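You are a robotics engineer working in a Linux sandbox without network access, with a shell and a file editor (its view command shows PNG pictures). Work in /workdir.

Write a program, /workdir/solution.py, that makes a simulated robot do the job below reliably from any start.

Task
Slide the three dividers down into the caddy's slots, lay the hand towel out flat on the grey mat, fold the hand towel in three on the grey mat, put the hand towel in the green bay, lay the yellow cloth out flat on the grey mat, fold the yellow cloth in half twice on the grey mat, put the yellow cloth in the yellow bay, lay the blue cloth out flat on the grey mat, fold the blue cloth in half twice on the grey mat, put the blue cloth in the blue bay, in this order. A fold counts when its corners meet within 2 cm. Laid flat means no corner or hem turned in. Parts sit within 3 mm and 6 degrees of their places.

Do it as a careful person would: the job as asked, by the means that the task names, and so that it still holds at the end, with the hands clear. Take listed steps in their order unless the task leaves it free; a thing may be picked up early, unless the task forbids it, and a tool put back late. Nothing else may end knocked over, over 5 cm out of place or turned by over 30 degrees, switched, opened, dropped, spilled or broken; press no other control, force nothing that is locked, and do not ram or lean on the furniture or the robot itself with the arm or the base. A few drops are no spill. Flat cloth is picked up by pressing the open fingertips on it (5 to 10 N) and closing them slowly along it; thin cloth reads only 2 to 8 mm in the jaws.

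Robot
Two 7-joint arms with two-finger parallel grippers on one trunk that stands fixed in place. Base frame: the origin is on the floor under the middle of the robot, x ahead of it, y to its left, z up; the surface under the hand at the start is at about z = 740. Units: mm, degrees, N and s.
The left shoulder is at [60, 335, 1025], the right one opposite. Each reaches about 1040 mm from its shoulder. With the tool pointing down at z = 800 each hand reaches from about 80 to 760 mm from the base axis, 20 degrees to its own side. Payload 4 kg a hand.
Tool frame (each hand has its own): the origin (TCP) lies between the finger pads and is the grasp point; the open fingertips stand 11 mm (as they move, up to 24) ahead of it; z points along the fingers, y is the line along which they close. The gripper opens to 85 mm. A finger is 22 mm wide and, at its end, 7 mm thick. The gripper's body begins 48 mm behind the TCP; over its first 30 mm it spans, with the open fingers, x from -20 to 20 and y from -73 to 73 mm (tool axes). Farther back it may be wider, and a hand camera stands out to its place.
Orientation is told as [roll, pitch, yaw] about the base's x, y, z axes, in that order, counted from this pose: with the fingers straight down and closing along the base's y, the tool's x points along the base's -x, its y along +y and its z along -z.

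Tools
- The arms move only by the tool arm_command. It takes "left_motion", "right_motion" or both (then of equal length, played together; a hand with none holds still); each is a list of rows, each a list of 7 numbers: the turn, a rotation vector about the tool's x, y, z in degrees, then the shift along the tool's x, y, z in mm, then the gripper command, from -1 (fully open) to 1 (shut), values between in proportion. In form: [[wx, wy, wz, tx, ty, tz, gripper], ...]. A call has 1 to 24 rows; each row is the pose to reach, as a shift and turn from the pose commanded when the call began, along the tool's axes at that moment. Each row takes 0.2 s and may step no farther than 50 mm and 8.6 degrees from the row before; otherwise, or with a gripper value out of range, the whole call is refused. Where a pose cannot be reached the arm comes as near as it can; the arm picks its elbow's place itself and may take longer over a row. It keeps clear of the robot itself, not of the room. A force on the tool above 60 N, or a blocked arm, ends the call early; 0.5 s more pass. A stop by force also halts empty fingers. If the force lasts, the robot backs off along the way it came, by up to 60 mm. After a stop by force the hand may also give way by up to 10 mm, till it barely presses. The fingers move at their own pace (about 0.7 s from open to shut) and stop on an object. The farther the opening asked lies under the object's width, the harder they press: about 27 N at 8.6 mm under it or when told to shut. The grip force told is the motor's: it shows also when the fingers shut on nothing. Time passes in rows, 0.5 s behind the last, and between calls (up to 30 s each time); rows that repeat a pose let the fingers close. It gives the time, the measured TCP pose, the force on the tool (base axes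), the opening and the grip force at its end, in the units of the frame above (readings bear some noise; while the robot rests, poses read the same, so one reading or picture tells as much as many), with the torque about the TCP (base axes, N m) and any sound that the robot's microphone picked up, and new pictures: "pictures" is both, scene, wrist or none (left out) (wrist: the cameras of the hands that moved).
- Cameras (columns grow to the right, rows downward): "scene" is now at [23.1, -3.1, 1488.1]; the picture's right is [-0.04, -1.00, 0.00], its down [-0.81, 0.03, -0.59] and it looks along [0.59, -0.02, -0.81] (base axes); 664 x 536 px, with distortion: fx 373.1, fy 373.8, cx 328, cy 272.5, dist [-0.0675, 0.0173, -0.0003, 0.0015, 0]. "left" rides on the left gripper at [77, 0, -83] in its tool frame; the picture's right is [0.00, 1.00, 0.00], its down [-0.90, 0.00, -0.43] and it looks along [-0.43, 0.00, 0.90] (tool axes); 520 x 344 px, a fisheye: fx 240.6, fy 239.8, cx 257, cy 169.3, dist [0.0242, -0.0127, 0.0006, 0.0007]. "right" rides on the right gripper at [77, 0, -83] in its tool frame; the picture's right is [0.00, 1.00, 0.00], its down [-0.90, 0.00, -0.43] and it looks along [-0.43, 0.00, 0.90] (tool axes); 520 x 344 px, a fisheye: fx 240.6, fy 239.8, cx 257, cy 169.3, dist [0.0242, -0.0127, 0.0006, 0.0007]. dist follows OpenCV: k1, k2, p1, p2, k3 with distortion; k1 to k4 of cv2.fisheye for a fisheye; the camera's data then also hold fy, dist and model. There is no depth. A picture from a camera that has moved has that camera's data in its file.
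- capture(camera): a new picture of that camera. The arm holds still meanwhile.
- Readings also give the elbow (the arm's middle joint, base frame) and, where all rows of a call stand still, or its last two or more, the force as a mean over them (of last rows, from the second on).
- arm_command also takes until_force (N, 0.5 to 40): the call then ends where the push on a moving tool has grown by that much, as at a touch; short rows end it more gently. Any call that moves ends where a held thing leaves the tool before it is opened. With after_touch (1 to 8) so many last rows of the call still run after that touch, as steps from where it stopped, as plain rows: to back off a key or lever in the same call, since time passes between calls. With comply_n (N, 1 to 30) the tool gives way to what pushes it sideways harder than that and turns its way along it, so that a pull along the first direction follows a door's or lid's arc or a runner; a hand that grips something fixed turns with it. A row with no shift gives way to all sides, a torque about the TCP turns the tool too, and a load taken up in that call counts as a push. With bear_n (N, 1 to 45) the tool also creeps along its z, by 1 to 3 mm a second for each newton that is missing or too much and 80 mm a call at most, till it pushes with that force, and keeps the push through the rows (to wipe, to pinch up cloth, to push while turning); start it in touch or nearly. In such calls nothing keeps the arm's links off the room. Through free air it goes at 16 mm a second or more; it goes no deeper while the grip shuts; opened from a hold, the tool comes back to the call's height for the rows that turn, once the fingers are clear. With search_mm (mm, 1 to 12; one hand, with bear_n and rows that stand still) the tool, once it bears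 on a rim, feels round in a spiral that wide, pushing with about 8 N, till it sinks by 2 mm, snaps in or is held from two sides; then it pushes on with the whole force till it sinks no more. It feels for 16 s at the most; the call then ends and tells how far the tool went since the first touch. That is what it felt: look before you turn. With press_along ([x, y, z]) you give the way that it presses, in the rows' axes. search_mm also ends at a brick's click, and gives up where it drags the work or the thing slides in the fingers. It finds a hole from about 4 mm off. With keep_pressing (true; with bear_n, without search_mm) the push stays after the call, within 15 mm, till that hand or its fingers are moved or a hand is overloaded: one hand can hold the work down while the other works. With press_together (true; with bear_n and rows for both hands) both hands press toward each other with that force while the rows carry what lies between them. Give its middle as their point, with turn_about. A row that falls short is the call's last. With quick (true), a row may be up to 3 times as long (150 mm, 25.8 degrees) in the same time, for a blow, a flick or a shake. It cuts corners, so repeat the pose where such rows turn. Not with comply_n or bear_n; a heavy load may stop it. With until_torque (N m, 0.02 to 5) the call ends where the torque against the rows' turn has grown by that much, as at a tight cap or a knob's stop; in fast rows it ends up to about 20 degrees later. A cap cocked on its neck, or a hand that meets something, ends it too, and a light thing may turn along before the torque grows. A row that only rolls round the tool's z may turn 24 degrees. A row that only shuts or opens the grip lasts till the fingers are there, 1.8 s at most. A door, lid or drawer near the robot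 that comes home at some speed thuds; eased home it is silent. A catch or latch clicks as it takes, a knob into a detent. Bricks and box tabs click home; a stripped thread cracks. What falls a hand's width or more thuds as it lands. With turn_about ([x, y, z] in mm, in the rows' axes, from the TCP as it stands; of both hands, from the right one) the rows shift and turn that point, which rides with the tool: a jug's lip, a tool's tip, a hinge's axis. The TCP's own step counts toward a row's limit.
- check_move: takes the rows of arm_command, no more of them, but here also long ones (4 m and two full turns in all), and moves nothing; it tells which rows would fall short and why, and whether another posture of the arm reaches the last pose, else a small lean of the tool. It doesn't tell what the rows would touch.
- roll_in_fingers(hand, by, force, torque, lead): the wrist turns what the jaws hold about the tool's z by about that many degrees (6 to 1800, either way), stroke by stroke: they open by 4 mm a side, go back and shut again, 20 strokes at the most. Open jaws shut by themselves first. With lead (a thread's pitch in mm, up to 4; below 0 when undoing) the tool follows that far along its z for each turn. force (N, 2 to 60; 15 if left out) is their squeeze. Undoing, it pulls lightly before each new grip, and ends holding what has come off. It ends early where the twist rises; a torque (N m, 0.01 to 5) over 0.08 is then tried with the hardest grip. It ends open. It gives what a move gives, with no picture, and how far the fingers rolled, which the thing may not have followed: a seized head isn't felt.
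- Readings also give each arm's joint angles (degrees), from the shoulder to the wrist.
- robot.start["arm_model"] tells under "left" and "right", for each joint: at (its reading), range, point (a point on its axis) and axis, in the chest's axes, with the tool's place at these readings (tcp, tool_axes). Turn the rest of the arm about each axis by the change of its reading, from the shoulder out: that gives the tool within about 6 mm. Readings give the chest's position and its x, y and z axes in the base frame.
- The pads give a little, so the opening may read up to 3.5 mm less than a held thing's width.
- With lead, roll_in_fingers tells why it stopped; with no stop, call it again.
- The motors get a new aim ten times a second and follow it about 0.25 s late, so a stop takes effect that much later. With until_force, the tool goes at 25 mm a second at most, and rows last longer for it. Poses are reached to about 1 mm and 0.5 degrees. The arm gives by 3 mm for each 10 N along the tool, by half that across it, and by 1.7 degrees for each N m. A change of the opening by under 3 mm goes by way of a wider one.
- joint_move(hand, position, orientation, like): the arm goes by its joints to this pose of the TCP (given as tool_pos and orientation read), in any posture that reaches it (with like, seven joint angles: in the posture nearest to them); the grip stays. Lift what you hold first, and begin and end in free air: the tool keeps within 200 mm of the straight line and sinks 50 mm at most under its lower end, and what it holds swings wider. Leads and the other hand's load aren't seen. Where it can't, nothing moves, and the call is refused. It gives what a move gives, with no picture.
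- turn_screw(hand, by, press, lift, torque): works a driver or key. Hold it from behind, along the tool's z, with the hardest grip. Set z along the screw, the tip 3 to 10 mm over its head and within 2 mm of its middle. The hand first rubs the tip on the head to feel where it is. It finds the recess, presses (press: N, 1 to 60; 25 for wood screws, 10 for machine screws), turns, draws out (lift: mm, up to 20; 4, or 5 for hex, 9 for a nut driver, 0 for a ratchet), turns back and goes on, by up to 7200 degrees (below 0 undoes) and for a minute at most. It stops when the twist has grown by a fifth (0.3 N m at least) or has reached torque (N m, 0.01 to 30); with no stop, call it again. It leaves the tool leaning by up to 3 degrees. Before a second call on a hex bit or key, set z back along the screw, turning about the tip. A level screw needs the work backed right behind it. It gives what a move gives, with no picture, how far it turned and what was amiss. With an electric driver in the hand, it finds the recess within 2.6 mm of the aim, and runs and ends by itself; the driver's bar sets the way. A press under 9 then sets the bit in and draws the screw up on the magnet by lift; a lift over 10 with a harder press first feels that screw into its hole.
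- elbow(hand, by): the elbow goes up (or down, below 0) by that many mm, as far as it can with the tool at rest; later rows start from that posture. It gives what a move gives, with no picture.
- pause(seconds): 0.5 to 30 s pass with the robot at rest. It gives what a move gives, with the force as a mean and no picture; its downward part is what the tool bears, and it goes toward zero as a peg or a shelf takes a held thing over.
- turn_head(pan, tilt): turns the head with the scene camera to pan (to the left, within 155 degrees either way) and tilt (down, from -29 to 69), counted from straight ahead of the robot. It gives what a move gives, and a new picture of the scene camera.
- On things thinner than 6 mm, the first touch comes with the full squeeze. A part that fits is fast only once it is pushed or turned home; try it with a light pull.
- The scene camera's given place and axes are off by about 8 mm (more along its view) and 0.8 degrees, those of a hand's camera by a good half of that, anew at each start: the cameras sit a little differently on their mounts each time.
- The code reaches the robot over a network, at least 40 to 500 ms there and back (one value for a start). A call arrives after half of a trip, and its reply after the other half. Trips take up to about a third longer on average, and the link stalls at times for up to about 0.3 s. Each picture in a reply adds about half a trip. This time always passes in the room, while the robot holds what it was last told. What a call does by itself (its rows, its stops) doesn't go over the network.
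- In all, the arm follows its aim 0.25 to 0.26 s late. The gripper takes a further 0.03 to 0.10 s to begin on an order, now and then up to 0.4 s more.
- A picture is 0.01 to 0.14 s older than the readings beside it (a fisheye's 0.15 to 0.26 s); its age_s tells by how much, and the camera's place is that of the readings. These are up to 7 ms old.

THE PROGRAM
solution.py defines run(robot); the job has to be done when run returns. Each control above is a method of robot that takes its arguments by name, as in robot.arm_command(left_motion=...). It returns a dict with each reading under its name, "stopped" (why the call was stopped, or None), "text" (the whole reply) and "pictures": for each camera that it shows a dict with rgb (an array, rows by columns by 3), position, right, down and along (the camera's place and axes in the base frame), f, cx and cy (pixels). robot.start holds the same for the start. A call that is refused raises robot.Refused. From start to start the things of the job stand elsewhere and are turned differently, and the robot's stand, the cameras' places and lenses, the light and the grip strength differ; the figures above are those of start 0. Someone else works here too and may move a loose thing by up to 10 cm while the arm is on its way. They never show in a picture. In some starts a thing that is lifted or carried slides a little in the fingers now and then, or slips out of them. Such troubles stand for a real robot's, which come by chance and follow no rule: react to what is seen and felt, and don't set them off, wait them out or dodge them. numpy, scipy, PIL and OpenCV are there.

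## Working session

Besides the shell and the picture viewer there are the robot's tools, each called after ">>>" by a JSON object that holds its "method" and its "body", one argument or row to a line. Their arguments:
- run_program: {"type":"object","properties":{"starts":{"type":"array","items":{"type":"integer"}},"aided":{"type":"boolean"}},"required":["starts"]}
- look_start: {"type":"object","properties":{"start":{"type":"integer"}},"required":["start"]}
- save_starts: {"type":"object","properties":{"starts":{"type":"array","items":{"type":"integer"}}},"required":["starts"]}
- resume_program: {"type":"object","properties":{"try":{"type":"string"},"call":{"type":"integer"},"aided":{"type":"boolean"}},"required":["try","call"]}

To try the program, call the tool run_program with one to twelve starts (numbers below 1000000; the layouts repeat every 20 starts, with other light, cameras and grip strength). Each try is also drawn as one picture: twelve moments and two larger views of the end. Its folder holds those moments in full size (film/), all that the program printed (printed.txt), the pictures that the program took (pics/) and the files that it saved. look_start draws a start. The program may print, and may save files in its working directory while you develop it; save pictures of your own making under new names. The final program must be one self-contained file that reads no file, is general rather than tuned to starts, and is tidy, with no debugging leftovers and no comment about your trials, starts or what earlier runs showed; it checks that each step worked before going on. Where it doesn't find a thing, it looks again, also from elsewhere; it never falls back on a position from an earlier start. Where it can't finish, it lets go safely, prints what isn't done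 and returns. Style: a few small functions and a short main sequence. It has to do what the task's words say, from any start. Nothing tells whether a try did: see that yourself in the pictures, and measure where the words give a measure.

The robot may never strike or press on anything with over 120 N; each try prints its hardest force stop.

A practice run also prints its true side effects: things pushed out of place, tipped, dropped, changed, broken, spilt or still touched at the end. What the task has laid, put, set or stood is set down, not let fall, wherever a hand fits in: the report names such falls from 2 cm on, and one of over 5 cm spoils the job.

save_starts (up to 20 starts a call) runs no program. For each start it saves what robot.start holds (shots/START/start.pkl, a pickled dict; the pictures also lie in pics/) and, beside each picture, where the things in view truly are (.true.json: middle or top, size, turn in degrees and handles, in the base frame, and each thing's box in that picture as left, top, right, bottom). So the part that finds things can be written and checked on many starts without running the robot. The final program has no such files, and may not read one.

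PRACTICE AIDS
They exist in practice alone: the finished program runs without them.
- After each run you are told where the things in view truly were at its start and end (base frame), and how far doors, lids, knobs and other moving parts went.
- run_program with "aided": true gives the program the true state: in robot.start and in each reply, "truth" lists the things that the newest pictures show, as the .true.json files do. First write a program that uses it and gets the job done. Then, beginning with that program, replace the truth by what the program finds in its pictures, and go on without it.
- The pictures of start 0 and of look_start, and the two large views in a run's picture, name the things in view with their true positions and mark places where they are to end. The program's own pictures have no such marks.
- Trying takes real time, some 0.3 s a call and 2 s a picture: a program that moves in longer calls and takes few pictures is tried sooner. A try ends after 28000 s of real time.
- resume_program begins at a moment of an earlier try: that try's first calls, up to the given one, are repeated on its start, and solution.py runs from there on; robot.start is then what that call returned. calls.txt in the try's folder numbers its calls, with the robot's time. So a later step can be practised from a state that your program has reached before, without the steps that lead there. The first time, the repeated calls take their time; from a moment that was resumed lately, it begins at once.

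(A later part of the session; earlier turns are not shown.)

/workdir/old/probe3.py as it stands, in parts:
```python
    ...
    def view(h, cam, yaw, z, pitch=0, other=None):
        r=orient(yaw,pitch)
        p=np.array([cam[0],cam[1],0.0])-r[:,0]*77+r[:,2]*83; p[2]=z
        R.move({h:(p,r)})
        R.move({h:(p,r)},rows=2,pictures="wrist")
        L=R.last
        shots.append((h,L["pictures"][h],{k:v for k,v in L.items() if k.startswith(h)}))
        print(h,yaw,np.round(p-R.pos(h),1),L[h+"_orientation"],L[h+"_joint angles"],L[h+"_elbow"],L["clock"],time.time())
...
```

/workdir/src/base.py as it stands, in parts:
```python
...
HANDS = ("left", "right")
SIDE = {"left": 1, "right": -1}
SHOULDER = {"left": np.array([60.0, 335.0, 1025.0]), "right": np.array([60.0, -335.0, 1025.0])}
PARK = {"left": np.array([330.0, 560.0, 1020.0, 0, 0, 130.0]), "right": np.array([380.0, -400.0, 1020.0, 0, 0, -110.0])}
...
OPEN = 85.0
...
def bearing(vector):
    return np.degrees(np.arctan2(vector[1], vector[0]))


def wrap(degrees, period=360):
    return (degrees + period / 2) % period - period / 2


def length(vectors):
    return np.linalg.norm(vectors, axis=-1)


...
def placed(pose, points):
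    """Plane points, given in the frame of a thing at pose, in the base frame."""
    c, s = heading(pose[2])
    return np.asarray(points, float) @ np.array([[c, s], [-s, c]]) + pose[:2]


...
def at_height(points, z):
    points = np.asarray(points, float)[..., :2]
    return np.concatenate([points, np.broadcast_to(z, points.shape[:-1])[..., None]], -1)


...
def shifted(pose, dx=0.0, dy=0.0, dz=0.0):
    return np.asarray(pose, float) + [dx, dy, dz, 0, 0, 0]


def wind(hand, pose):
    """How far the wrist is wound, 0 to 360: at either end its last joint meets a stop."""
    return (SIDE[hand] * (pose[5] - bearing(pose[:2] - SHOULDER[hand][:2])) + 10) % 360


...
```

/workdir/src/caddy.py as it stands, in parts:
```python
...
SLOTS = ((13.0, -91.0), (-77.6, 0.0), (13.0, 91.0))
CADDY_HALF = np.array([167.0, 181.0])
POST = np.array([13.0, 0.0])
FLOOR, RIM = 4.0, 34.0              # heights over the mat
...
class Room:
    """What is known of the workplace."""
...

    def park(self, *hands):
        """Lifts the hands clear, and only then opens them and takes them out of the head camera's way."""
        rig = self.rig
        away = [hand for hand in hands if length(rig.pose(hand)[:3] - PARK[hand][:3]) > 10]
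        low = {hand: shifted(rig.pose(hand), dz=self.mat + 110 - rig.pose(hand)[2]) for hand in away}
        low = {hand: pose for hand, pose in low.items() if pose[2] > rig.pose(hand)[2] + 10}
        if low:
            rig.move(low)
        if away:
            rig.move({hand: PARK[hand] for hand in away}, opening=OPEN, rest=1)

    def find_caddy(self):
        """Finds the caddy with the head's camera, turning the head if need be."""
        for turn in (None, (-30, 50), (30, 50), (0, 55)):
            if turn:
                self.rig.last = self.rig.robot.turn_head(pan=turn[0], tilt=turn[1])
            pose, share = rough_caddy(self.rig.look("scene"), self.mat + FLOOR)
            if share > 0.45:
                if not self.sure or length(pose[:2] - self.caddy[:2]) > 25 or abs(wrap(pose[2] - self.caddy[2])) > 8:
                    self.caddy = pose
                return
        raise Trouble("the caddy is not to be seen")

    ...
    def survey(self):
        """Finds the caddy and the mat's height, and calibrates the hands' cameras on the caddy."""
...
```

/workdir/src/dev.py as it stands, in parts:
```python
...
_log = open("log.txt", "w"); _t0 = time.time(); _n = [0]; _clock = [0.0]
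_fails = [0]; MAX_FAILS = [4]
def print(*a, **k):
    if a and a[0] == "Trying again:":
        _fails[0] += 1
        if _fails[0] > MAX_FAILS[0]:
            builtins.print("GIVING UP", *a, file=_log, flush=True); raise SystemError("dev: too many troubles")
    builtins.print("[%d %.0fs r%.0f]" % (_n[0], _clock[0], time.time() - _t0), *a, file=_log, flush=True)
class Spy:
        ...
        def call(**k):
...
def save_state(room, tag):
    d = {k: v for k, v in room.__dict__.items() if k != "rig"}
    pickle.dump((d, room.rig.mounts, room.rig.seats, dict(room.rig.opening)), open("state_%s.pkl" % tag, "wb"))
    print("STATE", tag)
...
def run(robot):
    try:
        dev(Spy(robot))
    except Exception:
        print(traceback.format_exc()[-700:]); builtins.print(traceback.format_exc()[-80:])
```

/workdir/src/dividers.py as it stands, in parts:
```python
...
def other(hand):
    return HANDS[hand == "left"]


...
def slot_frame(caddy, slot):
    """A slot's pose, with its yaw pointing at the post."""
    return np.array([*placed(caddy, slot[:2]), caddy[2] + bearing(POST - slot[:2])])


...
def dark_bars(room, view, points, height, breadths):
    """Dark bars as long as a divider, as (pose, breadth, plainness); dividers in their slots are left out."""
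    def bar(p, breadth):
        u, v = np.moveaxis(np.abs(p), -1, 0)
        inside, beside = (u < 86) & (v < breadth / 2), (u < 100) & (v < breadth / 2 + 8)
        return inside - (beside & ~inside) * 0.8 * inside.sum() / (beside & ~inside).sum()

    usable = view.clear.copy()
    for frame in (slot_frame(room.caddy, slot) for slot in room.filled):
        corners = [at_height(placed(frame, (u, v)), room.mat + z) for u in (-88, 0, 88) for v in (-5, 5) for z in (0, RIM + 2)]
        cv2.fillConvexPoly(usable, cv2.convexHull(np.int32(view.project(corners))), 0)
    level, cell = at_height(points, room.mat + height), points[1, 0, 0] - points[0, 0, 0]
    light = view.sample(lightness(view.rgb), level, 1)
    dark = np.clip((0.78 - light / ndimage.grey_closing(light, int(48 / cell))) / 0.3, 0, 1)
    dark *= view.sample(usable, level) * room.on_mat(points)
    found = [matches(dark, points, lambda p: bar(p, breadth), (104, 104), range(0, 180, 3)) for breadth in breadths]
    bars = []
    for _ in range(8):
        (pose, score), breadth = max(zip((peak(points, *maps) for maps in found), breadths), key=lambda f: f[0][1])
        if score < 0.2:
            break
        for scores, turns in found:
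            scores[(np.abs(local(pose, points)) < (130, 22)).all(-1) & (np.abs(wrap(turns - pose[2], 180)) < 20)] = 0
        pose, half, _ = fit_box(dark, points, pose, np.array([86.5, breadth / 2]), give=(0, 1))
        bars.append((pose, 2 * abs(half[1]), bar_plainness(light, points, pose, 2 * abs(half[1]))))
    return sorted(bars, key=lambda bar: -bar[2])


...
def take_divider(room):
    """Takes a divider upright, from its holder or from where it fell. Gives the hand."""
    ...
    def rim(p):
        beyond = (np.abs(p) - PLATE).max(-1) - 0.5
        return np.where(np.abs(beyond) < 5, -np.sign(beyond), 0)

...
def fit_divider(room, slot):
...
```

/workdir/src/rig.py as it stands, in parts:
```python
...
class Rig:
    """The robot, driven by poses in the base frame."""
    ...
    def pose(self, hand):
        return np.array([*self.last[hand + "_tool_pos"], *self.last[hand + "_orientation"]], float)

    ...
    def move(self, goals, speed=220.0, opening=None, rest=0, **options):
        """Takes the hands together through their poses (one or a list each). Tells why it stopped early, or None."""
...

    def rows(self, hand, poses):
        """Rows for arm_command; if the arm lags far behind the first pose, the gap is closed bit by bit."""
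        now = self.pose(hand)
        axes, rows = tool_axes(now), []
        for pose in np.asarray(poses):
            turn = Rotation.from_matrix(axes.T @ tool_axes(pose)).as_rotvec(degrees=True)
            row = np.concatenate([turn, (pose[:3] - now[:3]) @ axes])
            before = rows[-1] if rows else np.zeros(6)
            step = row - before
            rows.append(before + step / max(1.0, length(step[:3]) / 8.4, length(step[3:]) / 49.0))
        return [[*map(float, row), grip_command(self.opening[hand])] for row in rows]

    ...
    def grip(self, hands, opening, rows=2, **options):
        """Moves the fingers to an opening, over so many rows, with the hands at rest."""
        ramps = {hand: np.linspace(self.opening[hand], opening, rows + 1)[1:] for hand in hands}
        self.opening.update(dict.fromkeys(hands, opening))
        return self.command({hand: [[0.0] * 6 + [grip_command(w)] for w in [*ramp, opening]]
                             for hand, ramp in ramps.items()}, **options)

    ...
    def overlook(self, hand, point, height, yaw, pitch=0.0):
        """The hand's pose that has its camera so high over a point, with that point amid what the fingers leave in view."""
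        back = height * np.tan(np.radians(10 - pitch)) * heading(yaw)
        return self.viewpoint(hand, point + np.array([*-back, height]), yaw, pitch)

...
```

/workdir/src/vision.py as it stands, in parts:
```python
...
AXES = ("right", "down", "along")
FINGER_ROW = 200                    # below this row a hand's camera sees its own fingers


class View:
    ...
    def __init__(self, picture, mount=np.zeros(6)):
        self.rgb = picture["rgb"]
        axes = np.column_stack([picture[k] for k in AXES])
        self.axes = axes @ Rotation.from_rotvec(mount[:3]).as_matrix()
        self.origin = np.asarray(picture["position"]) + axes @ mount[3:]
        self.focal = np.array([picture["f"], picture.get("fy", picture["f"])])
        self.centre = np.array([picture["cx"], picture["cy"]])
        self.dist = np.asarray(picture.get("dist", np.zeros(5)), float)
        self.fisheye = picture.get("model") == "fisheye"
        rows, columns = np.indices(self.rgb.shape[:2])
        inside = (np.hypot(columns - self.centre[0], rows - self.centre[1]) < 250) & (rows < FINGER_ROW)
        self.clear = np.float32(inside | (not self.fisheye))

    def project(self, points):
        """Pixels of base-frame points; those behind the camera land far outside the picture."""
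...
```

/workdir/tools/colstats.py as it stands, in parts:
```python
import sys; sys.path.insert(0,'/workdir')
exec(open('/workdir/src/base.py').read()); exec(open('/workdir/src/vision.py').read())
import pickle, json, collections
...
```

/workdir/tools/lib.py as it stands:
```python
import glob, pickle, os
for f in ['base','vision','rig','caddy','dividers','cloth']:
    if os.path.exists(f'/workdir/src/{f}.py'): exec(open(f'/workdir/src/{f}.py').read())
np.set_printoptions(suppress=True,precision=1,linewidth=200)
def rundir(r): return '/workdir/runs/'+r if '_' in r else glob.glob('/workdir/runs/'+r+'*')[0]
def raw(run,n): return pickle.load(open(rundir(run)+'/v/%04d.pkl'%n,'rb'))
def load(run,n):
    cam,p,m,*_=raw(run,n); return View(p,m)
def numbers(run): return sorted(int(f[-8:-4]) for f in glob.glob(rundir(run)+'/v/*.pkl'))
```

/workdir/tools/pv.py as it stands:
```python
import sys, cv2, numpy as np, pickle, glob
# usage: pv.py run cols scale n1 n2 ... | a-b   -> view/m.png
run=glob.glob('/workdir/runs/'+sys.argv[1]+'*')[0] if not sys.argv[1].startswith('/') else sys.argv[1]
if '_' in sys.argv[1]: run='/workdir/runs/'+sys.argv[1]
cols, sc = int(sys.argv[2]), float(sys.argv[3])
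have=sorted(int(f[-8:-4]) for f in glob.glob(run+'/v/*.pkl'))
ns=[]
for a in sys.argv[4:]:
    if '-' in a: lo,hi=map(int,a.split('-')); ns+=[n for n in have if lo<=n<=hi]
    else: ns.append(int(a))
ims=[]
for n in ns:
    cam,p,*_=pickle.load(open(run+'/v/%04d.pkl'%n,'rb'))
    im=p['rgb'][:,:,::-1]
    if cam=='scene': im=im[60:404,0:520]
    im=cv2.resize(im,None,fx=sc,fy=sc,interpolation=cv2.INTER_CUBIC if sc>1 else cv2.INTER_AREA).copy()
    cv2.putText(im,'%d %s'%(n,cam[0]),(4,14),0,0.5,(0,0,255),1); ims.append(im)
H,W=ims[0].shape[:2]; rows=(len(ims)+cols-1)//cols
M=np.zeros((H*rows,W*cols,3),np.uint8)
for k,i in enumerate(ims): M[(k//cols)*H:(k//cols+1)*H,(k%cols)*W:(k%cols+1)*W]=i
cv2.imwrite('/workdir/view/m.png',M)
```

>>> {"method": "run_program", "body": {
  "starts": [0,103,104,115,112]
}}

```text
start 0: the program ran to its end; ended at 345 s after 135 calls; force stops 0; side effects: divider2 is still touched; picture: runs/009_start0/film.png
truly, at the start (base frame, mm): divider middle [627.0, 308.0, 759.0], turned -86.0 degrees; divider middle [664.0, 311.0, 759.0], turned -86.0 degrees; divider middle [702.0, 313.0, 759.0], turned -86.0 degrees; hand towel middle [724.0, 56.0, 756.0]; grey mat top [660.0, -40.0, 740.0], turned 90.0 degrees; green bay top [531.0, -165.0, 744.0], turned -90.0 degrees; yellow cloth middle [752.0, -295.0, 760.0]; yellow bay top [366.0, -255.0, 744.0], turned -90.0 degrees; blue cloth middle [697.0, -147.0, 759.0]; blue bay top [366.0, -75.0, 744.0], turned -90.0 degrees; cloth caddy middle [442.0, -165.0, 757.0], turned -90.0 degrees; divider holder middle [664.0, 311.0, 748.0], turned -86.0 degrees
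truly, at the end (base frame, mm): divider middle [366.0, -166.0, 759.0], turned 0.0 degrees; divider middle [456.0, -258.0, 759.0], turned -90.0 degrees; divider middle [454.0, -50.0, 857.0], turned -79.0 degrees; hand towel middle [724.0, 56.0, 756.0]; grey mat top [660.0, -40.0, 740.0], turned 90.0 degrees; green bay top [532.0, -165.0, 744.0], turned -90.0 degrees; yellow cloth middle [752.0, -295.0, 760.0]; yellow bay top [367.0, -256.0, 744.0], turned -90.0 degrees; blue cloth middle [697.0, -147.0, 759.0]; blue bay top [367.0, -76.0, 744.0], turned -90.0 degrees; cloth caddy middle [443.0, -165.0, 757.0], turned -90.0 degrees; orange t-shirt middle [396.0, -517.0, 766.0]; shirt basket middle [520.0, -525.0, 765.0], turned -90.0 degrees; orange t-shirt middle [635.0, -509.0, 770.0]; divider holder middle [667.0, 311.0, 748.0], turned -86.0 degrees
^^^^^^^^^^^^^^^^^^^^^^^^^^^^^^^^^^^^^^^^^^^
SystemError: dev: too many troubles

start 103: the program ran to its end; ended at 346 s after 152 calls; force stops 0; side effects: divider0 is still touched; picture: runs/009_start103/film.png
truly, at the start (base frame, mm): divider middle [582.0, 263.0, 759.0], turned -87.0 degrees; divider middle [620.0, 264.0, 759.0], turned -87.0 degrees; divider middle [658.0, 266.0, 759.0], turned -87.0 degrees; hand towel middle [674.0, 6.0, 756.0]; grey mat top [610.0, -90.0, 740.0], turned 90.0 degrees; green bay top [482.0, -215.0, 744.0], turned -90.0 degrees; yellow cloth middle [703.0, -345.0, 760.0]; yellow bay top [316.0, -305.0, 744.0], turned -90.0 degrees; blue cloth middle [647.0, -197.0, 759.0]; blue bay top [316.0, -125.0, 744.0], turned -90.0 degrees; cloth caddy middle [392.0, -215.0, 757.0], turned -90.0 degrees; control knob middle [491.0, 637.0, 752.0], turned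 -90.0 degrees; fuse middle [545.0, 628.0, 753.0], turned -90.0 degrees; control knob middle [491.0, 693.0, 752.0], turned -90.0 degrees; relay middle [557.0, 693.0, 761.0], turned -75.0 degrees; fuse middle [587.0, 628.0, 753.0], turned -90.0 degrees
truly, at the end (base frame, mm): divider middle [421.0, -26.0, 865.0], turned -53.0 degrees; divider middle [314.0, -216.0, 759.0], turned 0.0 degrees; divider middle [406.0, -308.0, 759.0], turned -90.0 degrees; hand towel middle [674.0, 6.0, 756.0]; grey mat top [610.0, -90.0, 740.0], turned 90.0 degrees; green bay top [481.0, -216.0, 744.0], turned -90.0 degrees; yellow cloth middle [703.0, -345.0, 760.0]; yellow bay top [316.0, -306.0, 744.0], turned -90.0 degrees; blue cloth middle [647.0, -197.0, 759.0]; blue bay top [316.0, -126.0, 744.0], turned -90.0 degrees; cloth caddy middle [392.0, -216.0, 757.0], turned -90.0 degrees; orange t-shirt middle [346.0, -567.0, 766.0]; shirt basket middle [470.0, -575.0, 765.0], turned -90.0 degrees; orange t-shirt middle [585.0, -559.0, 770.0]; divider holder middle [618.0, 264.0, 748.0], turned -87.0 degrees
^^^^^^^^^^^^^^^^^^^^^^^^^^^^^^^^^^^^^^^^^^^
SystemError: dev: too many troubles

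start 104: the program ran to its end; ended at 272 s after 96 calls; force stops 0; side effects: none; picture: runs/009_start104/film.png
truly, at the start (base frame, mm): divider middle [628.0, 346.0, 759.0], turned -113.0 degrees; divider middle [663.0, 332.0, 759.0], turned -113.0 degrees; divider middle [698.0, 317.0, 759.0], turned -113.0 degrees; hand towel middle [724.0, 56.0, 756.0]; grey mat top [660.0, -40.0, 740.0], turned 90.0 degrees; green bay top [531.0, -165.0, 744.0], turned -90.0 degrees; yellow cloth middle [752.0, -295.0, 760.0]; yellow bay top [366.0, -255.0, 744.0], turned -90.0 degrees; blue cloth middle [697.0, -147.0, 759.0]; blue bay top [366.0, -75.0, 744.0], turned -90.0 degrees; cloth caddy middle [442.0, -165.0, 757.0], turned -90.0 degrees; control knob middle [541.0, 687.0, 752.0], turned -90.0 degrees; control knob middle [541.0, 743.0, 752.0], turned -90.0 degrees; fuse middle [595.0, 678.0, 753.0], turned -90.0 degrees; relay middle [607.0, 743.0, 761.0], turned -75.0 degrees
truly, at the end (base frame, mm): divider middle [367.0, -168.0, 759.0], turned -180.0 degrees; divider middle [458.0, -260.0, 759.0], turned 90.0 degrees; divider middle [458.0, -77.0, 759.0], turned 90.0 degrees; hand towel middle [724.0, 56.0, 756.0]; grey mat top [660.0, -40.0, 740.0], turned 90.0 degrees; green bay top [534.0, -167.0, 744.0], turned -90.0 degrees; yellow cloth middle [752.0, -295.0, 760.0]; yellow bay top [369.0, -258.0, 744.0], turned -90.0 degrees; blue cloth middle [697.0, -147.0, 759.0]; blue bay top [369.0, -78.0, 744.0], turned -90.0 degrees; orange t-shirt middle [396.0, -517.0, 766.0]; shirt basket middle [520.0, -525.0, 765.0], turned -90.0 degrees; cloth caddy middle [445.0, -168.0, 757.0], turned -90.0 degrees; control knob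 middle [541.0, 687.0, 752.0], turned -90.0 degrees; orange t-shirt middle [635.0, -509.0, 770.0]; control knob middle [541.0, 743.0, 752.0], turned -90.0 degrees

start 115: the program ran to its end; ended at 365 s after 142 calls; force stops 0; side effects: none; picture: runs/009_start115/film.png
truly, at the start (base frame, mm): divider middle [636.0, 349.0, 759.0], turned -64.0 degrees; divider middle [670.0, 366.0, 759.0], turned -64.0 degrees; divider middle [704.0, 383.0, 759.0], turned -64.0 degrees; hand towel middle [724.0, 56.0, 756.0]; grey mat top [660.0, -40.0, 740.0], turned 90.0 degrees; green bay top [532.0, -165.0, 744.0], turned -90.0 degrees; yellow cloth middle [753.0, -295.0, 760.0]; yellow bay top [366.0, -255.0, 744.0], turned -90.0 degrees; blue cloth middle [697.0, -147.0, 759.0]; blue bay top [366.0, -75.0, 744.0], turned -90.0 degrees; control knob middle [541.0, 687.0, 752.0], turned -90.0 degrees; control knob middle [541.0, 743.0, 752.0], turned -90.0 degrees; fuse middle [595.0, 678.0, 753.0], turned -90.0 degrees; cloth caddy middle [442.0, -165.0, 757.0], turned -90.0 degrees; relay middle [607.0, 743.0, 761.0], turned -75.0 degrees; fuse middle [637.0, 678.0, 753.0], turned -90.0 degrees
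truly, at the end (base frame, mm): divider middle [456.0, -257.0, 759.0], turned -90.0 degrees; divider middle [669.0, 365.0, 759.0], turned -64.0 degrees; divider middle [703.0, 382.0, 759.0], turned -64.0 degrees; hand towel middle [724.0, 56.0, 756.0]; grey mat top [660.0, -40.0, 740.0], turned 90.0 degrees; green bay top [532.0, -164.0, 744.0], turned -90.0 degrees; yellow cloth middle [753.0, -295.0, 760.0]; yellow bay top [367.0, -255.0, 744.0], turned -90.0 degrees; blue cloth middle [697.0, -147.0, 759.0]; blue bay top [367.0, -75.0, 744.0], turned -90.0 degrees; cloth caddy middle [443.0, -165.0, 757.0], turned -90.0 degrees; control knob middle [541.0, 687.0, 752.0], turned -90.0 degrees; control knob middle [541.0, 743.0, 752.0], turned -90.0 degrees; fuse middle [595.0, 678.0, 753.0], turned -90.0 degrees; relay middle [607.0, 743.0, 761.0], turned -75.0 degrees; fuse middle [637.0, 678.0, 753.0], turned -90.0 degrees
^^^^^^^^^^^^^^^^^^^^^^^^^^^^^^^^^^^^^^^^^^^
SystemError: dev: too many troubles

start 112: the program ran to its end; ended at 330 s after 141 calls; force stops 0; side effects: divider0 is still touched; picture: runs/009_start112/film.png
truly, at the start (base frame, mm): divider middle [629.0, 381.0, 759.0], turned -77.0 degrees; divider middle [666.0, 389.0, 759.0], turned -77.0 degrees; divider middle [703.0, 398.0, 759.0], turned -77.0 degrees; hand towel middle [724.0, 56.0, 756.0]; grey mat top [660.0, -40.0, 740.0], turned 90.0 degrees; green bay top [531.0, -165.0, 744.0], turned -90.0 degrees; yellow cloth middle [752.0, -295.0, 760.0]; yellow bay top [366.0, -255.0, 744.0], turned -90.0 degrees; blue cloth middle [697.0, -147.0, 759.0]; blue bay top [366.0, -75.0, 744.0], turned -90.0 degrees; cloth caddy middle [442.0, -165.0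, 757.0], turned -90.0 degrees; orange t-shirt middle [635.0, -509.0, 770.0]; shirt basket middle [520.0, -525.0, 765.0], turned -90.0 degrees; orange t-shirt middle [396.0, -517.0, 766.0]; divider holder middle [666.0, 389.0, 748.0], turned -77.0 degrees
truly, at the end (base frame, mm): divider middle [455.0, -45.0, 861.0], turned -78.0 degrees; divider middle [364.0, -166.0, 759.0], turned 0.0 degrees; divider middle [454.0, -257.0, 759.0], turned -90.0 degrees; hand towel middle [724.0, 56.0, 756.0]; grey mat top [660.0, -40.0, 740.0], turned 90.0 degrees; green bay top [531.0, -166.0, 744.0], turned -90.0 degrees; yellow cloth middle [752.0, -295.0, 760.0]; yellow bay top [365.0, -256.0, 744.0], turned -90.0 degrees; blue cloth middle [697.0, -147.0, 759.0]; blue bay top [365.0, -76.0, 744.0], turned -90.0 degrees; cloth caddy middle [441.0, -166.0, 757.0], turned -90.0 degrees; orange t-shirt middle [396.0, -517.0, 766.0]; shirt basket middle [520.0, -525.0, 765.0], turned -90.0 degrees; orange t-shirt middle [635.0, -509.0, 770.0]
^^^^^^^^^^^^^^^^^^^^^^^^^^^^^^^^^^^^^^^^^^^
SystemError: dev: too many troubles
```

```bash
cd /workdir; for r in runs/009*; do echo $r; grep -vE "caddy \[|force|bars" $r/log.txt | cut -c1-130 | tail -n +2; done
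```

```text
runs/009_start0
[29 84s r118] STATE survey
[40 114s r150] seen [  4.8 816.7   0.5] 0.54051954 [ 414.1  126.4  839.4    0.1   15.1 -179.9]
[46 130s r167] home [0.2 1.7 6.7] [ 0.2 -0.4 -0.2 -0.3 -0.1 -0.2]
[50 137s r174] seated -4.000010618505051 -1.0000048049109864 6.559663484724269e-06 0.5424006
[62 172s r205] seen [ -6. 816.   0.] 0.5567936 [414.2 125.3 841.    0.1  15.1 179.7]
[68 187s r225] home [-0.7  2.5  8.7] [   0.9   -0.4   -0.3    0.1    0.1 -359.8]
[72 194s r233] seated -6.407946430677948 -1.4720468937503028 0.44948988541744556 0.54213727
[84 229s r267] seen [ -6.4 818.4  -0. ] 0.53699005 [412.9 125.9 841.    0.1  15.  179.9]
[90 240s r281] home [ 0.7  1.4 -0.4] [-0.3 25.7 53.4 -0.2  0.2 11.1]
[91 242s r283] Trying again: the divider did not go in
[95 254s r295] seen [ -6.6 815.4   0.2] 0.5286418 [ 413.8  125.   838.1    0.    15.  -179.6]
[101 265s r309] home [ 0.2 -0.3 -0.5] [-2.  25.2 53.9  0.2 -0.1 11.6]
[102 267s r310] Trying again: the divider did not go in
[106 279s r322] seen [ -6.6 817.5   0. ] 0.54125655 [414.  124.9 840.5  -0.2  15.1 179.6]
[112 291s r336] home [ 0.6  0.2 -0.1] [-1.  23.6 49.9 -0.1  0.6 10.1]
[113 293s r338] Trying again: the divider did not go in
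[117 305s r349] seen [ -6.6 816.1   0. ] 0.5490813 [415.4 126.2 839.1   0.1  15.  179.9]
[123 317s r363] home [-0.4  0.   0. ] [-3.2 26.9 47.8  0.1  0.1 11.3]
[124 319s r365] Trying again: the divider did not go in
[128 331s r375] seen [ -6.4 816.7   0.2] 0.54470074 [ 413.8  124.8  840.     0.2   15.1 -179.8]
[134 343s r389] home [ 0.8 -1.5 -0.4] [-3.7 26.2 48.4  0.2  0.2 10.7]
GIVING UP Trying again: the divider did not go in
[135 345s r391] er did not go in

During handling of the above exception, another exception occurred:

Traceback (most recent call last):
  File "solution.py", line 838, in run
    dev(Spy(robot))
    ~~~^^^^^^^^^^^^
  File "solution.py", line 847, in dev
    fit_divider(room, slot)
    ~~~~~~~~~~~^^^^^^^^^^^^
  File "solution.py", line 784, in fit_divider
    print("Trying again:", trouble)
    ~~~~~^^^^^^^^^^^^^^^^^^^^^^^^^^
  File "solution.py", line 797, in print
    builtins.print("GIVING UP", *a, file=_log, flush=True); raise SystemError("dev: too many troubles")
                                                            ^^^^^^^^^^^^^^^^^^^^^^^^^^^^^^^^^^^^^^^^^^^
SystemError: dev: too many troubles

runs/009_start103
[30 86s r119] STATE survey
[43 117s r151] seen [ -6.  816.3   0.4] 0.5057969 [414.3 121.1 839.9  -0.2  15.  180. ]
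[49 131s r167] home [-1.7  1.8  5.2] [-0.3 -1.  -0.8  0.1  0.2  0.1]
[53 138s r174] seated -4.400001360426691 -0.599999435547943 5.731943137701201e-07 0.4852939
[67 175s r209] seen [ -5.  815.7  -0. ] 0.49672374 [414.4 118.5 839.7  -0.1  15.2 179.8]
[73 189s r227] home [-1.2  1.5  9.7] [   0.6   -1.    -0.5    0.2    0.  -359.8]
[77 196s r234] seated -5.399947922610769 -1.3999985057787399 6.448134423907957e-06 0.55943155
[91 233s r271] seen [ -7.  814.9  -0.4] 0.5650423 [412.9 120.9 839.4   0.4  15.2 179.9]
[99 245s r287] home [ 0.5 -0.6 -0.6] [  9.5 100.3  52.8   0.7   0.7  37.7]
[100 247s r289] Trying again: the divider did not go in
[104 257s r300] seen [ -6.4 816.7  -0.6] 0.52917516 [413.1 119.6 840.5   0.   15.4 179.9]
[112 270s r315] home [-0.4 -0.3  0.1] [ 10.5 102.6  54.2   0.6   0.8  38.9]
[113 272s r317] Trying again: the divider did not go in
[117 282s r327] seen [ -6.  815.8  -0. ] 0.5224606 [414.2 121.4 839.8  -0.1  15.2 179.9]
[125 294s r343] home [-0.3 -0.6 -0.3] [  8.9 102.7  55.4   0.7   0.4  38. ]
[126 296s r344] Trying again: the divider did not go in
[130 307s r355] seen [ -6.6 816.4  -0.1] 0.53924286 [414.4 120.5 840.9  -0.1  15.  179.9]
[138 319s r369] home [0.4 0.3 0.1] [ 8.2 98.2 52.4  0.6  0.7 35.8]
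[139 321s r371] Trying again: the divider did not go in
[143 331s r381] seen [ -6.6 818.2  -0. ] 0.5329661 [415.  119.7 841.2  -0.2  14.9 179.7]
[151 344s r395] home [ 0.4  0.6 -0.3] [10.5 99.3 55.6  0.6  0.9 37.3]
GIVING UP Trying again: the divider did not go in
[152 346s r397] er did not go in

During handling of the above exception, another exception occurred:

Traceback (most recent call last):
  File "solution.py", line 838, in run
    dev(Spy(robot))
    ~~~^^^^^^^^^^^^
  File "solution.py", line 847, in dev
    fit_divider(room, slot)
    ~~~~~~~~~~~^^^^^^^^^^^^
  File "solution.py", line 784, in fit_divider
    print("Trying again:", trouble)
    ~~~~~^^^^^^^^^^^^^^^^^^^^^^^^^^
  File "solution.py", line 797, in print
    builtins.print("GIVING UP", *a, file=_log, flush=True); raise SystemError("dev: too many troubles")
                                                            ^^^^^^^^^^^^^^^^^^^^^^^^^^^^^^^^^^^^^^^^^^^
SystemError: dev: too many troubles

runs/009_start104
[30 92s r115] STATE survey
[41 122s r143] seen [ -3.7 821.1   0.7] 0.40048206 [ 412.5  135.4  841.1   -0.2   14.7 -179.9]
[47 138s r162] home [-1.4  2.   8.8] [ 0.1  0.3  1.3 -0.2 -0.5  0. ]
[51 146s r171] seated -4.94428897804462 -0.4561317666381228 -0.18170522838494088 0.5165677
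[63 183s r205] seen [ -4.7 814.8   0.5] 0.3868574 [413.5 136.6 838.1  -0.1  15.1 179.8]
[69 198s r225] home [-0.7  3.  10.1] [  -0.4   -0.7    0.7    0.2   -0.3 -359.8]
[73 206s r233] seated -6.055833482912428 -1.6560272446731688 0.5047062829085132 0.5088625
[85 243s r268] seen [ -5.1 813.5   0.5] 0.4066671 [ 413.5  132.6  837.8    0.2   15.1 -179.9]
[91 260s r286] home [-0.9  1.3  0.5] [ 0.9 -1.2  0.7 -0.3 -0.2 -0. ]
[95 266s r292] seated -6.9943171811282046 0.1999908374759798 0.21551131128033357 0.47425306
[96 272s r295] STATE div
runs/009_start112
[29 79s r98] STATE survey
[42 111s r138] seen [ -5.4 813.3   0. ] 0.58001447 [415.4 121.6 839.3  -0.4  15.3 180. ]
[48 125s r155] home [-0.5  1.3  5.9] [ 1.2  0.2 -0.7 -0.1  0.1 -0.2]
[52 132s r161] seated -5.000002447131119 -4.789606919075595e-06 6.3561929923209e-06 0.4876735
[66 167s r193] seen [ -9.6 816.4   0. ] 0.5537604 [ 417.2  119.6  839.     0.2   15.2 -179.9]
[72 180s r211] home [-0.9  1.4  6.9] [ 0.3 -0.6 -0.5  0.2 -0.3  0. ]
[76 187s r218] seated -5.40000082949979 -0.9999890381145633 -9.377970551217965e-06 0.55566245
[86 211s r243] Trying again: the divider is not in the fingers
[87 212s r244] STOP stopped in row 1 (left hand): the held thing left the tool; the commanded pose is now the measured one
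[101 245s r278] seen [ -6.  816.    0.2] 0.6143271 [414.4 121.2 842.8   0.2  15.  180. ]
[107 256s r292] home [ 1.2  0.9 -0.6] [-3.7 26.7 43.6  0.   0.4 10.4]
[108 258s r294] Trying again: the divider did not go in
[112 269s r305] seen [ -6.  815.    0.3] 0.59039915 [412.5 118.9 841.3  -0.3  14.8 180. ]
[118 280s r318] home [-0.5 -0.8 -0.8] [-0.1 25.9 50.9  0.   0.  11.8]
[119 282s r320] Trying again: the divider did not go in
[123 293s r330] seen [ -5.4 812.8   0. ] 0.59993005 [415.1 118.7 839.8  -0.1  15.1 179.8]
[129 303s r345] home [ 0.5 -0.8 -0.2] [-1.4 26.9 51.9  0.1  0.4 11.7]
[130 305s r346] Trying again: the divider did not go in
[134 317s r357] seen [ -5.4 811.8   0. ] 0.62006927 [414.7 119.4 838.8   0.1  15.1 179.9]
[140 327s r370] home [ 0.   0.  -0.2] [-1.8 28.1 50.5 -0.3  0.1 12.8]
GIVING UP Trying again: the divider did not go in
[141 329s r372] er did not go in

During handling of the above exception, another exception occurred:

Traceback (most recent call last):
  File "solution.py", line 838, in run
    dev(Spy(robot))
    ~~~^^^^^^^^^^^^
  File "solution.py", line 847, in dev
    fit_divider(room, slot)
    ~~~~~~~~~~~^^^^^^^^^^^^
  File "solution.py", line 784, in fit_divider
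    print("Trying again:", trouble)
    ~~~~~^^^^^^^^^^^^^^^^^^^^^^^^^^
  File "solution.py", line 797, in print
    builtins.print("GIVING UP", *a, file=_log, flush=True); raise SystemError("dev: too many troubles")
                                                            ^^^^^^^^^^^^^^^^^^^^^^^^^^^^^^^^^^^^^^^^^^^
SystemError: dev: too many troubles

runs/009_start115
[30 80s r114] STATE survey
[43 110s r148] seen [ -3.6 814.3   0.5] 0.58266306 [411.9 120.6 839.5   0.2  15.  179.9]
[49 124s r164] home [-0.3  0.4  4.3] [ 0.5 -0.6 -0.9  0.   0.1  0.1]
[53 130s r170] seated 6.394307554992869 -1.253326995745283 -0.21549752935039734 0.5744004
[72 180s r225] Trying again: no divider is to be seen
[91 229s r284] Trying again: no divider is to be seen
[108 273s r333] Trying again: no divider is to be seen
[125 319s r387] Trying again: no divider is to be seen
GIVING UP Trying again: no divider is to be seen
[142 365s r440] er is to be seen

During handling of the above exception, another exception occurred:

Traceback (most recent call last):
  File "solution.py", line 838, in run
    dev(Spy(robot))
    ~~~^^^^^^^^^^^^
  File "solution.py", line 847, in dev
    fit_divider(room, slot)
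    ~~~~~~~~~~~^^^^^^^^^^^^
  File "solution.py", line 784, in fit_divider
    print("Trying again:", trouble)
    ~~~~~^^^^^^^^^^^^^^^^^^^^^^^^^^
  File "solution.py", line 797, in print
    builtins.print("GIVING UP", *a, file=_log, flush=True); raise SystemError("dev: too many troubles")
                                                            ^^^^^^^^^^^^^^^^^^^^^^^^^^^^^^^^^^^^^^^^^^^
SystemError: dev: too many troubles
```

```bash
cd /workdir; grep -E "^(82|8[5-9]|90|91) " runs/009_start0/spy.txt | cut -c1-330; grep -E "^\[(8[4-9]|90)" runs/009_start0/log.txt | cut -c1-200; grep bars runs/009_start115/log.txt | head -8| cut -c1-250; grep -E "^(8[3-7]) " runs/009_start112/spy.txt | cut -c1-330;
```

```text
82 arm_command {'right_motion': 14} 224.5 ([370.8, -48.7, 916.8], [0.0, 0.0, -179.9], [-0.8, 0.7, 0.1], 85.1, 0.1, [57.6, 23.7, 21.6, 103.6, -10.5, 54.7, -31.4]) None
86 arm_command {'left_motion': 16} 234.9 ([450.5, -41.1, 839.9], [0.3, 15.1, 102.5], [0.1, -0.2, -0.4], 2.9, 22.1, [175.3, -72.5, 91.8, 99.7, 77.1, 70.9, -17.3]) None
88 arm_command {'left_motion': 3} 237.6 ([451.6, -41.5, 840.1], [0.3, 15.1, 102.6], [-0.3, 1.1, 0.0], 2.9, 22.1, [175.3, -73.2, 91.0, 99.5, 77.7, 71.8, -17.5]) None
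89 arm_command {'left_motion': 22} 238.9 ([453.8, -41.2, 838.9], [0.3, 15.1, 102.1], [0.1, 0.0, 0.1], 2.9, 21.8, [175.3, -73.4, 91.0, 99.1, 77.7, 71.9, -16.5]) None
90 arm_command {'left_motion': 17, 'until_force': 12} 240.3 ([455.7, -42.5, 835.8], [-0.2, 15.2, 101.4], [0.7, 1.4, -0.4], 2.9, 22.0, [175.4, -73.6, 91.4, 99.2, 78.4, 71.6, -16.2]) None
91 arm_command {'left_motion': 6} 242.4 ([455.7, -42.2, 886.1], [-0.2, 15.2, 101.4], [0.3, -0.3, -0.1], 2.9, 21.7, [175.2, -69.3, 87.8, 96.2, 73.0, 75.1, -13.8]) None
[84 229s r267] seen [ -6.4 818.4  -0. ] 0.53699005 [412.9 125.9 841.    0.1  15.  179.9]
[87 235s r277] caddy [ 443.4 -165.6    0.3]
[89 239s r280] force [0.1 0.  0.1] [0.02, 0.0, -0.02] [-2.2 27.  34.5  0.3  0.1 11.8]
[90 240s r281] home [ 0.7  1.4 -0.4] [-0.3 25.7 53.4 -0.2  0.2 11.1]
[33 86s r125] bars [(array([639. , 354.6, 115.9]), 12, np.float32(0.64))]
[35 90s r130] bars [(array([700. , 383.3, 115.9]), 10, np.float32(0.61)), (array([668.8, 365.9, 115.8]), 6, np.float32(0.55)), (array([637.2, 349.9, 116. ]), 5, np.float32(0.44))]
[57 142s r182] bars []
[59 145s r186] bars []
[61 149s r191] bars []
[64 157s r198] bars []
[66 161s r205] bars []
[68 166s r211] bars [(array([365.1,   7.3,   0.3]), 11, np.float32(0.24)), (array([287.2, -73.8,  90. ]), 14, np.float32(0.21))]
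83 arm_command {'left_motion': 3} 204.8 ([627.8, 383.7, 814.5], [0.4, 15.2, 101.5], [-0.3, 0.7, -0.2], 25.9, 0.0, [136.1, -63.5, 119.5, 79.2, 41.6, 62.2, 62.5]) None
84 arm_command {'left_motion': 7, 'until_force': 5} 206.9 ([627.4, 389.9, 780.9], [-0.2, 14.8, 101.3], [0.0, -0.1, 0.4], 25.9, 0.1, [135.9, -66.0, 121.1, 80.8, 44.4, 58.4, 62.1]) None
85 arm_command {'left_motion': 5} 209.5 ([627.4, 389.8, 781.1], [-0.3, 14.9, 101.4], [0.0, -0.1, 0.1], 2.6, 18.1, [135.9, -65.9, 121.1, 80.8, 44.4, 58.4, 62.0]) None
86 arm_command {'left_motion': 3} 211.0 ([627.2, 390.6, 824.2], [-0.4, 14.8, 101.3], [0.2, 0.4, 0.1], 0.1, 7.8, [135.2, -62.8, 118.3, 79.4, 42.4, 62.9, 62.3]) None
87 arm_command {'left_motion': 1} 212.1 ([628.1, 389.2, 830.0], [-0.7, 14.9, 101.2], [0.1, -0.6, 2.9], 0.1, 18.3, [135.2, -62.1, 118.5, 79.4, 41.6, 62.8, 62.8]) stopped in row 1 (left hand): the held thing left the tool; the commanded pose is now the measured one
```

```bash
cd /workdir; cat > tools/joints.py <<'E'
import sys,re
for l in open(sys.argv[1]+'/spy.txt'):
    n=l.split()[0]
    hands=[h for h in ('left','right') if h+'_motion' in l or "'hand': '"+h in l]
    for h,m in zip(hands,re.findall(r'\((\[.*?\]), (\[.*?\]), (\[.*?\]), ([\d.-]+), ([\d.-]+), (\[.*?\])\)',l)):
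        if h==sys.argv[2] and int(sys.argv[3])<=int(n)<=int(sys.argv[4]): print(n,*[' '.join('%.0f'%x for x in eval(m[k]))+' |' for k in (0,1,5)])
E
python3 tools/joints.py runs/009_start0 left 0 86 | awk 'NR%1==0' | head -50; grep -rh -A3 "check_move" runs/00[345]*/printed.txt | head -10; grep -n "check_move" old/*.py | head
```

```text
1 330 561 1019 | -0 0 130 | -40 8 1 103 -0 69 91 |
18 427 -56 869 | 0 0 -8 | 25 46 -38 82 30 63 119 |
20 352 -156 830 | 0 -0 47 | 47 49 -22 77 20 58 60 |
22 432 -89 889 | -0 0 97 | 42 42 -12 75 9 64 28 |
24 435 -196 849 | 0 -0 148 | 55 56 1 53 -1 71 -21 |
26 463 -86 830 | 0 -0 -143 | 54 48 16 75 -14 59 -73 |
28 463 -86 851 | 0 -0 -143 | 54 47 17 74 -14 61 -73 |
29 329 559 1020 | 0 0 130 | -56 9 -18 102 3 69 88 |
31 666 350 929 | -0 -0 95 | -13 48 -27 58 21 77 75 |
33 667 306 813 | 0 15 94 | -20 58 -33 67 14 60 80 |
34 665 306 782 | 0 15 94 | -20 60 -32 69 15 56 81 |
35 665 307 782 | -0 15 93 | -21 60 -32 69 15 56 81 |
36 665 306 825 | -0 15 93 | -21 57 -33 68 14 60 81 |
37 414 126 839 | 0 15 -180 | 52 25 20 124 -0 19 -34 |
42 454 -250 839 | 0 15 90 | 43 58 -22 57 11 55 32 |
44 456 -264 822 | 0 18 90 | 42 59 -23 58 11 50 32 |
45 455 -260 804 | -0 15 90 | 44 61 -21 56 12 52 31 |
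46 455 -261 782 | -0 16 90 | 44 63 -21 57 12 50 31 |
47 455 -261 782 | -0 16 90 | 44 63 -21 57 12 50 32 |
48 455 -261 828 | 0 16 91 | 44 60 -22 55 11 55 31 |
49 279 -218 893 | -0 0 90 | 60 46 -17 67 14 68 13 |
51 328 559 1022 | -0 -0 130 | -18 8 26 103 -4 70 95 |
53 628 342 929 | 0 0 94 | 4 40 10 70 -7 71 92 |
55 628 316 811 | -0 15 93 | -6 49 1 78 -19 55 105 |
56 627 316 785 | -0 15 93 | -7 51 0 80 -20 52 106 |
57 626 315 785 | -0 15 94 | -7 51 0 80 -20 52 106 |
58 627 315 825 | -0 15 94 | -6 48 1 78 -19 56 104 |
59 414 125 841 | 0 15 180 | 68 29 43 125 -32 23 -3 |
64 359 -165 839 | 0 15 -180 | 93 52 51 84 -32 52 -40 |
66 356 -165 824 | 0 12 180 | 91 53 48 84 -34 52 -38 |
67 358 -165 807 | 0 15 -180 | 92 54 48 86 -34 48 -40 |
68 359 -166 784 | 0 15 -180 | 92 56 47 87 -35 45 -39 |
69 359 -166 785 | 0 15 -180 | 92 56 47 87 -34 45 -39 |
70 359 -167 830 | 0 15 -180 | 93 52 49 85 -31 50 -41 |
71 326 9 894 | -0 -0 180 | 84 31 49 106 -28 56 -23 |
73 326 562 1020 | 0 0 130 | 77 -21 101 104 21 73 69 |
75 705 347 929 | -0 0 95 | 159 -61 122 48 48 89 67 |
77 705 320 814 | 0 15 94 | 151 -70 118 58 44 73 69 |
78 704 321 783 | -0 15 94 | 150 -73 119 60 45 70 69 |
79 704 321 783 | -0 15 94 | 150 -73 119 60 45 69 69 |
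80 704 320 825 | -0 15 94 | 150 -70 117 58 44 74 69 |
81 413 126 841 | 0 15 180 | 175 -35 127 125 66 40 -96 |
86 450 -41 840 | 0 15 102 | 175 -72 92 100 77 71 -17 |
```

```bash
cd /workdir
python3 tools/pv.py 009_start115 4 0.62 52-69
```

```text
(no output)
```

View /workdir/view/m.png

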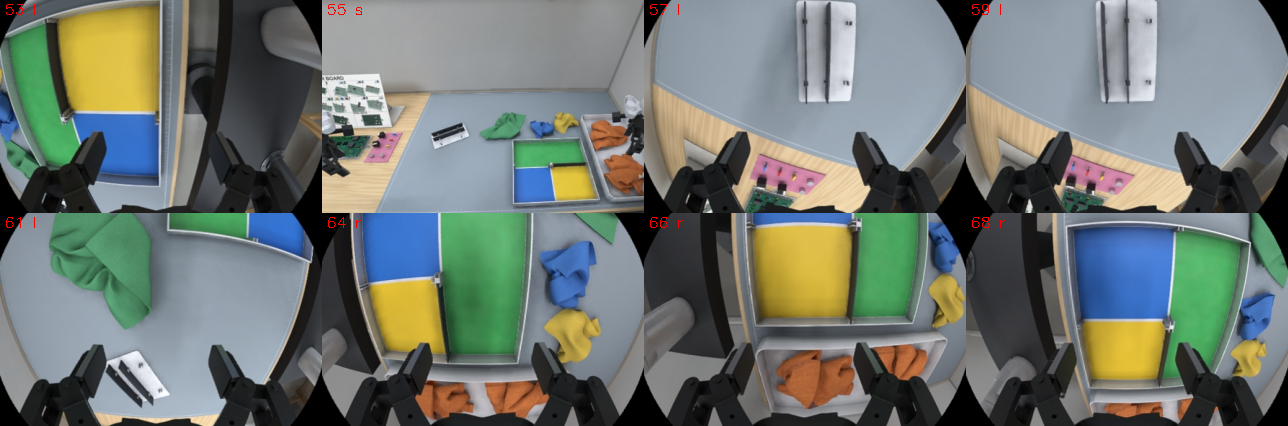

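```bash
cd /workdir; python3 - <<'E'
p='src/vision.py'; s=open(p).read()
s=s.replace('''        inside = (np.hypot(columns - self.centre[0], rows - self.centre[1]) < 250) & (rows < FINGER_ROW)
''','''        aside, below = np.abs(columns - self.centre[0]), rows - self.centre[1]
        inside = (np.hypot(aside, below) < 250) & (below < np.where(aside < 62, 140, np.clip(aside - 80, 32, 85)))
''').replace('''FINGER_ROW = 200                    # below this row a hand's camera sees its own fingers
''','').replace('''        self.clear = np.float32(inside | (not self.fisheye))
''','''        self.clear = np.float32(inside | (not self.fisheye))    # 0 where a hand's open fingers or the lens's rim show
''')
open(p,'w').write(s)
p='src/rig.py'; s=open(p).read()
s=s.replace("np.radians(10 - pitch)","np.radians(16 - pitch)")
s=s.replace('''    def rows(self, hand, poses):''','''    def swing(self, hand, pose):
        """Takes a hand through free air to a pose, into the posture with the elbow up, which plain moves drift away from."""
        like = [-SIDE[hand] * bearing(pose[:2] - SHOULDER[hand][:2]) - 10, 35, -12, 85, 5, 60, 185 - wind(hand, pose)]
        try:
            self.last = self.robot.joint_move(hand=hand, position=pose[:3].tolist(), orientation=wrap(pose[3:]).tolist(),
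                                              like=list(map(float, like)))
        except self.robot.Refused:
            self.move({hand: pose})

    def rows(self, hand, poses):''')
open(p,'w').write(s)
p='src/caddy.py'; s=open(p).read()
a=s.index('    def park(self'); b=s.index('    def find_caddy')
s=s[:a]+'''    def park(self, *hands):
        """Lifts the hands clear, and only then opens them and takes them out of the head camera's way."""
        rig = self.rig
        for hand in hands:
            for _ in range(3):
                now = rig.pose(hand)
                if length(now[:3] - PARK[hand][:3]) < 10:
                    break
                clear = shifted(now, dz=max(self.mat + 150 - now[2], 0))
                if now[2] < self.mat + 140 and rig.move({hand: clear}):
                    continue
                if rig.opening[hand] < OPEN:
                    rig.grip([hand], OPEN, rows=1)
                rig.swing(hand, PARK[hand])

'''+s[b:]
open(p,'w').write(s)
p='src/dividers.py'; s=open(p).read()
s=s.replace('''    for frame in (slot_frame(room.caddy, slot) for slot in room.filled):
        corners = [at_height(placed(frame, (u, v)), room.mat + z) for u in (-88, 0, 88) for v in (-5, 5) for z in (0, RIM + 2)]
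        cv2.fillConvexPoly(usable, cv2.convexHull(np.int32(view.project(corners))), 0)
''','''    rim = CADDY_HALF * np.array([(1, 1), (1, -1), (-1, -1), (-1, 1), (1, 1)])
    for ends in [*zip(rim, rim[1:]), *[(POST, 2 * np.array(slot) - POST) for slot in room.filled]]:
        for spot in placed(room.caddy, np.linspace(*ends, 40)):
            post = [at_height(spot + (u, v), room.mat + z) for u in (-7, 7) for v in (-7, 7) for z in (0, RIM + 2)]
            cv2.fillConvexPoly(usable, cv2.convexHull(np.int32(view.project(post))), 0)
''').replace("dividers in their slots are left out.","the caddy's walls and filled slots are left out.")
open(p,'w').write(s)
p='src/dev.py'; s=open(p).read()
s=s.replace('print(traceback.format_exc()[-700:])','print("dev stop" if "dev: too" in traceback.format_exc() else traceback.format_exc()[-700:])').replace("MAX_FAILS = [4]","MAX_FAILS = [3]")
open(p,'w').write(s)
E
python3 - <<'E'
exec(open('/workdir/tools/lib.py').read())
ims=[]
for r,n in (('009_start115',57),('009_start104',None),('009_start112',None),('009_start0',None)):
    n=n or [k for k in numbers(r) if k>31 and raw(r,k)[0]=='left'][0]
    v=load(r,n); ims.append((v.rgb*(0.6+0.4*v.clear[...,None])+[60,0,0]*(1-v.clear[...,None])).astype(np.uint8)[...,::-1])
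cv2.imwrite('/workdir/view/m.png',cv2.resize(np.hstack(ims),None,fx=.6,fy=.6))
E
cat > exp/drop.py <<'E'
def dev(robot):
    room = Room(Rig(robot)); rig = room.rig
    room.survey()
    save_state(room, "survey")
    k = int(abs(robot.start["left_tool_pos"][0] * 10)) % 1000
    rng = np.random.default_rng(k)
    MAX_FAILS[0] = 4
    for i, slot in enumerate(SLOTS):
        if i == 1:
            room.park(*HANDS)
            hand = take_divider(room)
            now = rig.pose(hand); goal = np.array([420, 120, now[2], 0, 15, 180.0]); t = rng.uniform(0.05, 1)
            goal[5] = now[5] + wrap(goal[5] - now[5])
            rig.move({hand: now + t * (goal - now)})
            rig.grip([hand], 40, rows=1); print("DROPPED at", rig.pose(hand))
        fit_divider(room, slot)
    room.park(*HANDS)
    save_state(room, "div")
E
./build.sh drop.py
```

```text
873 ../solution.py
```

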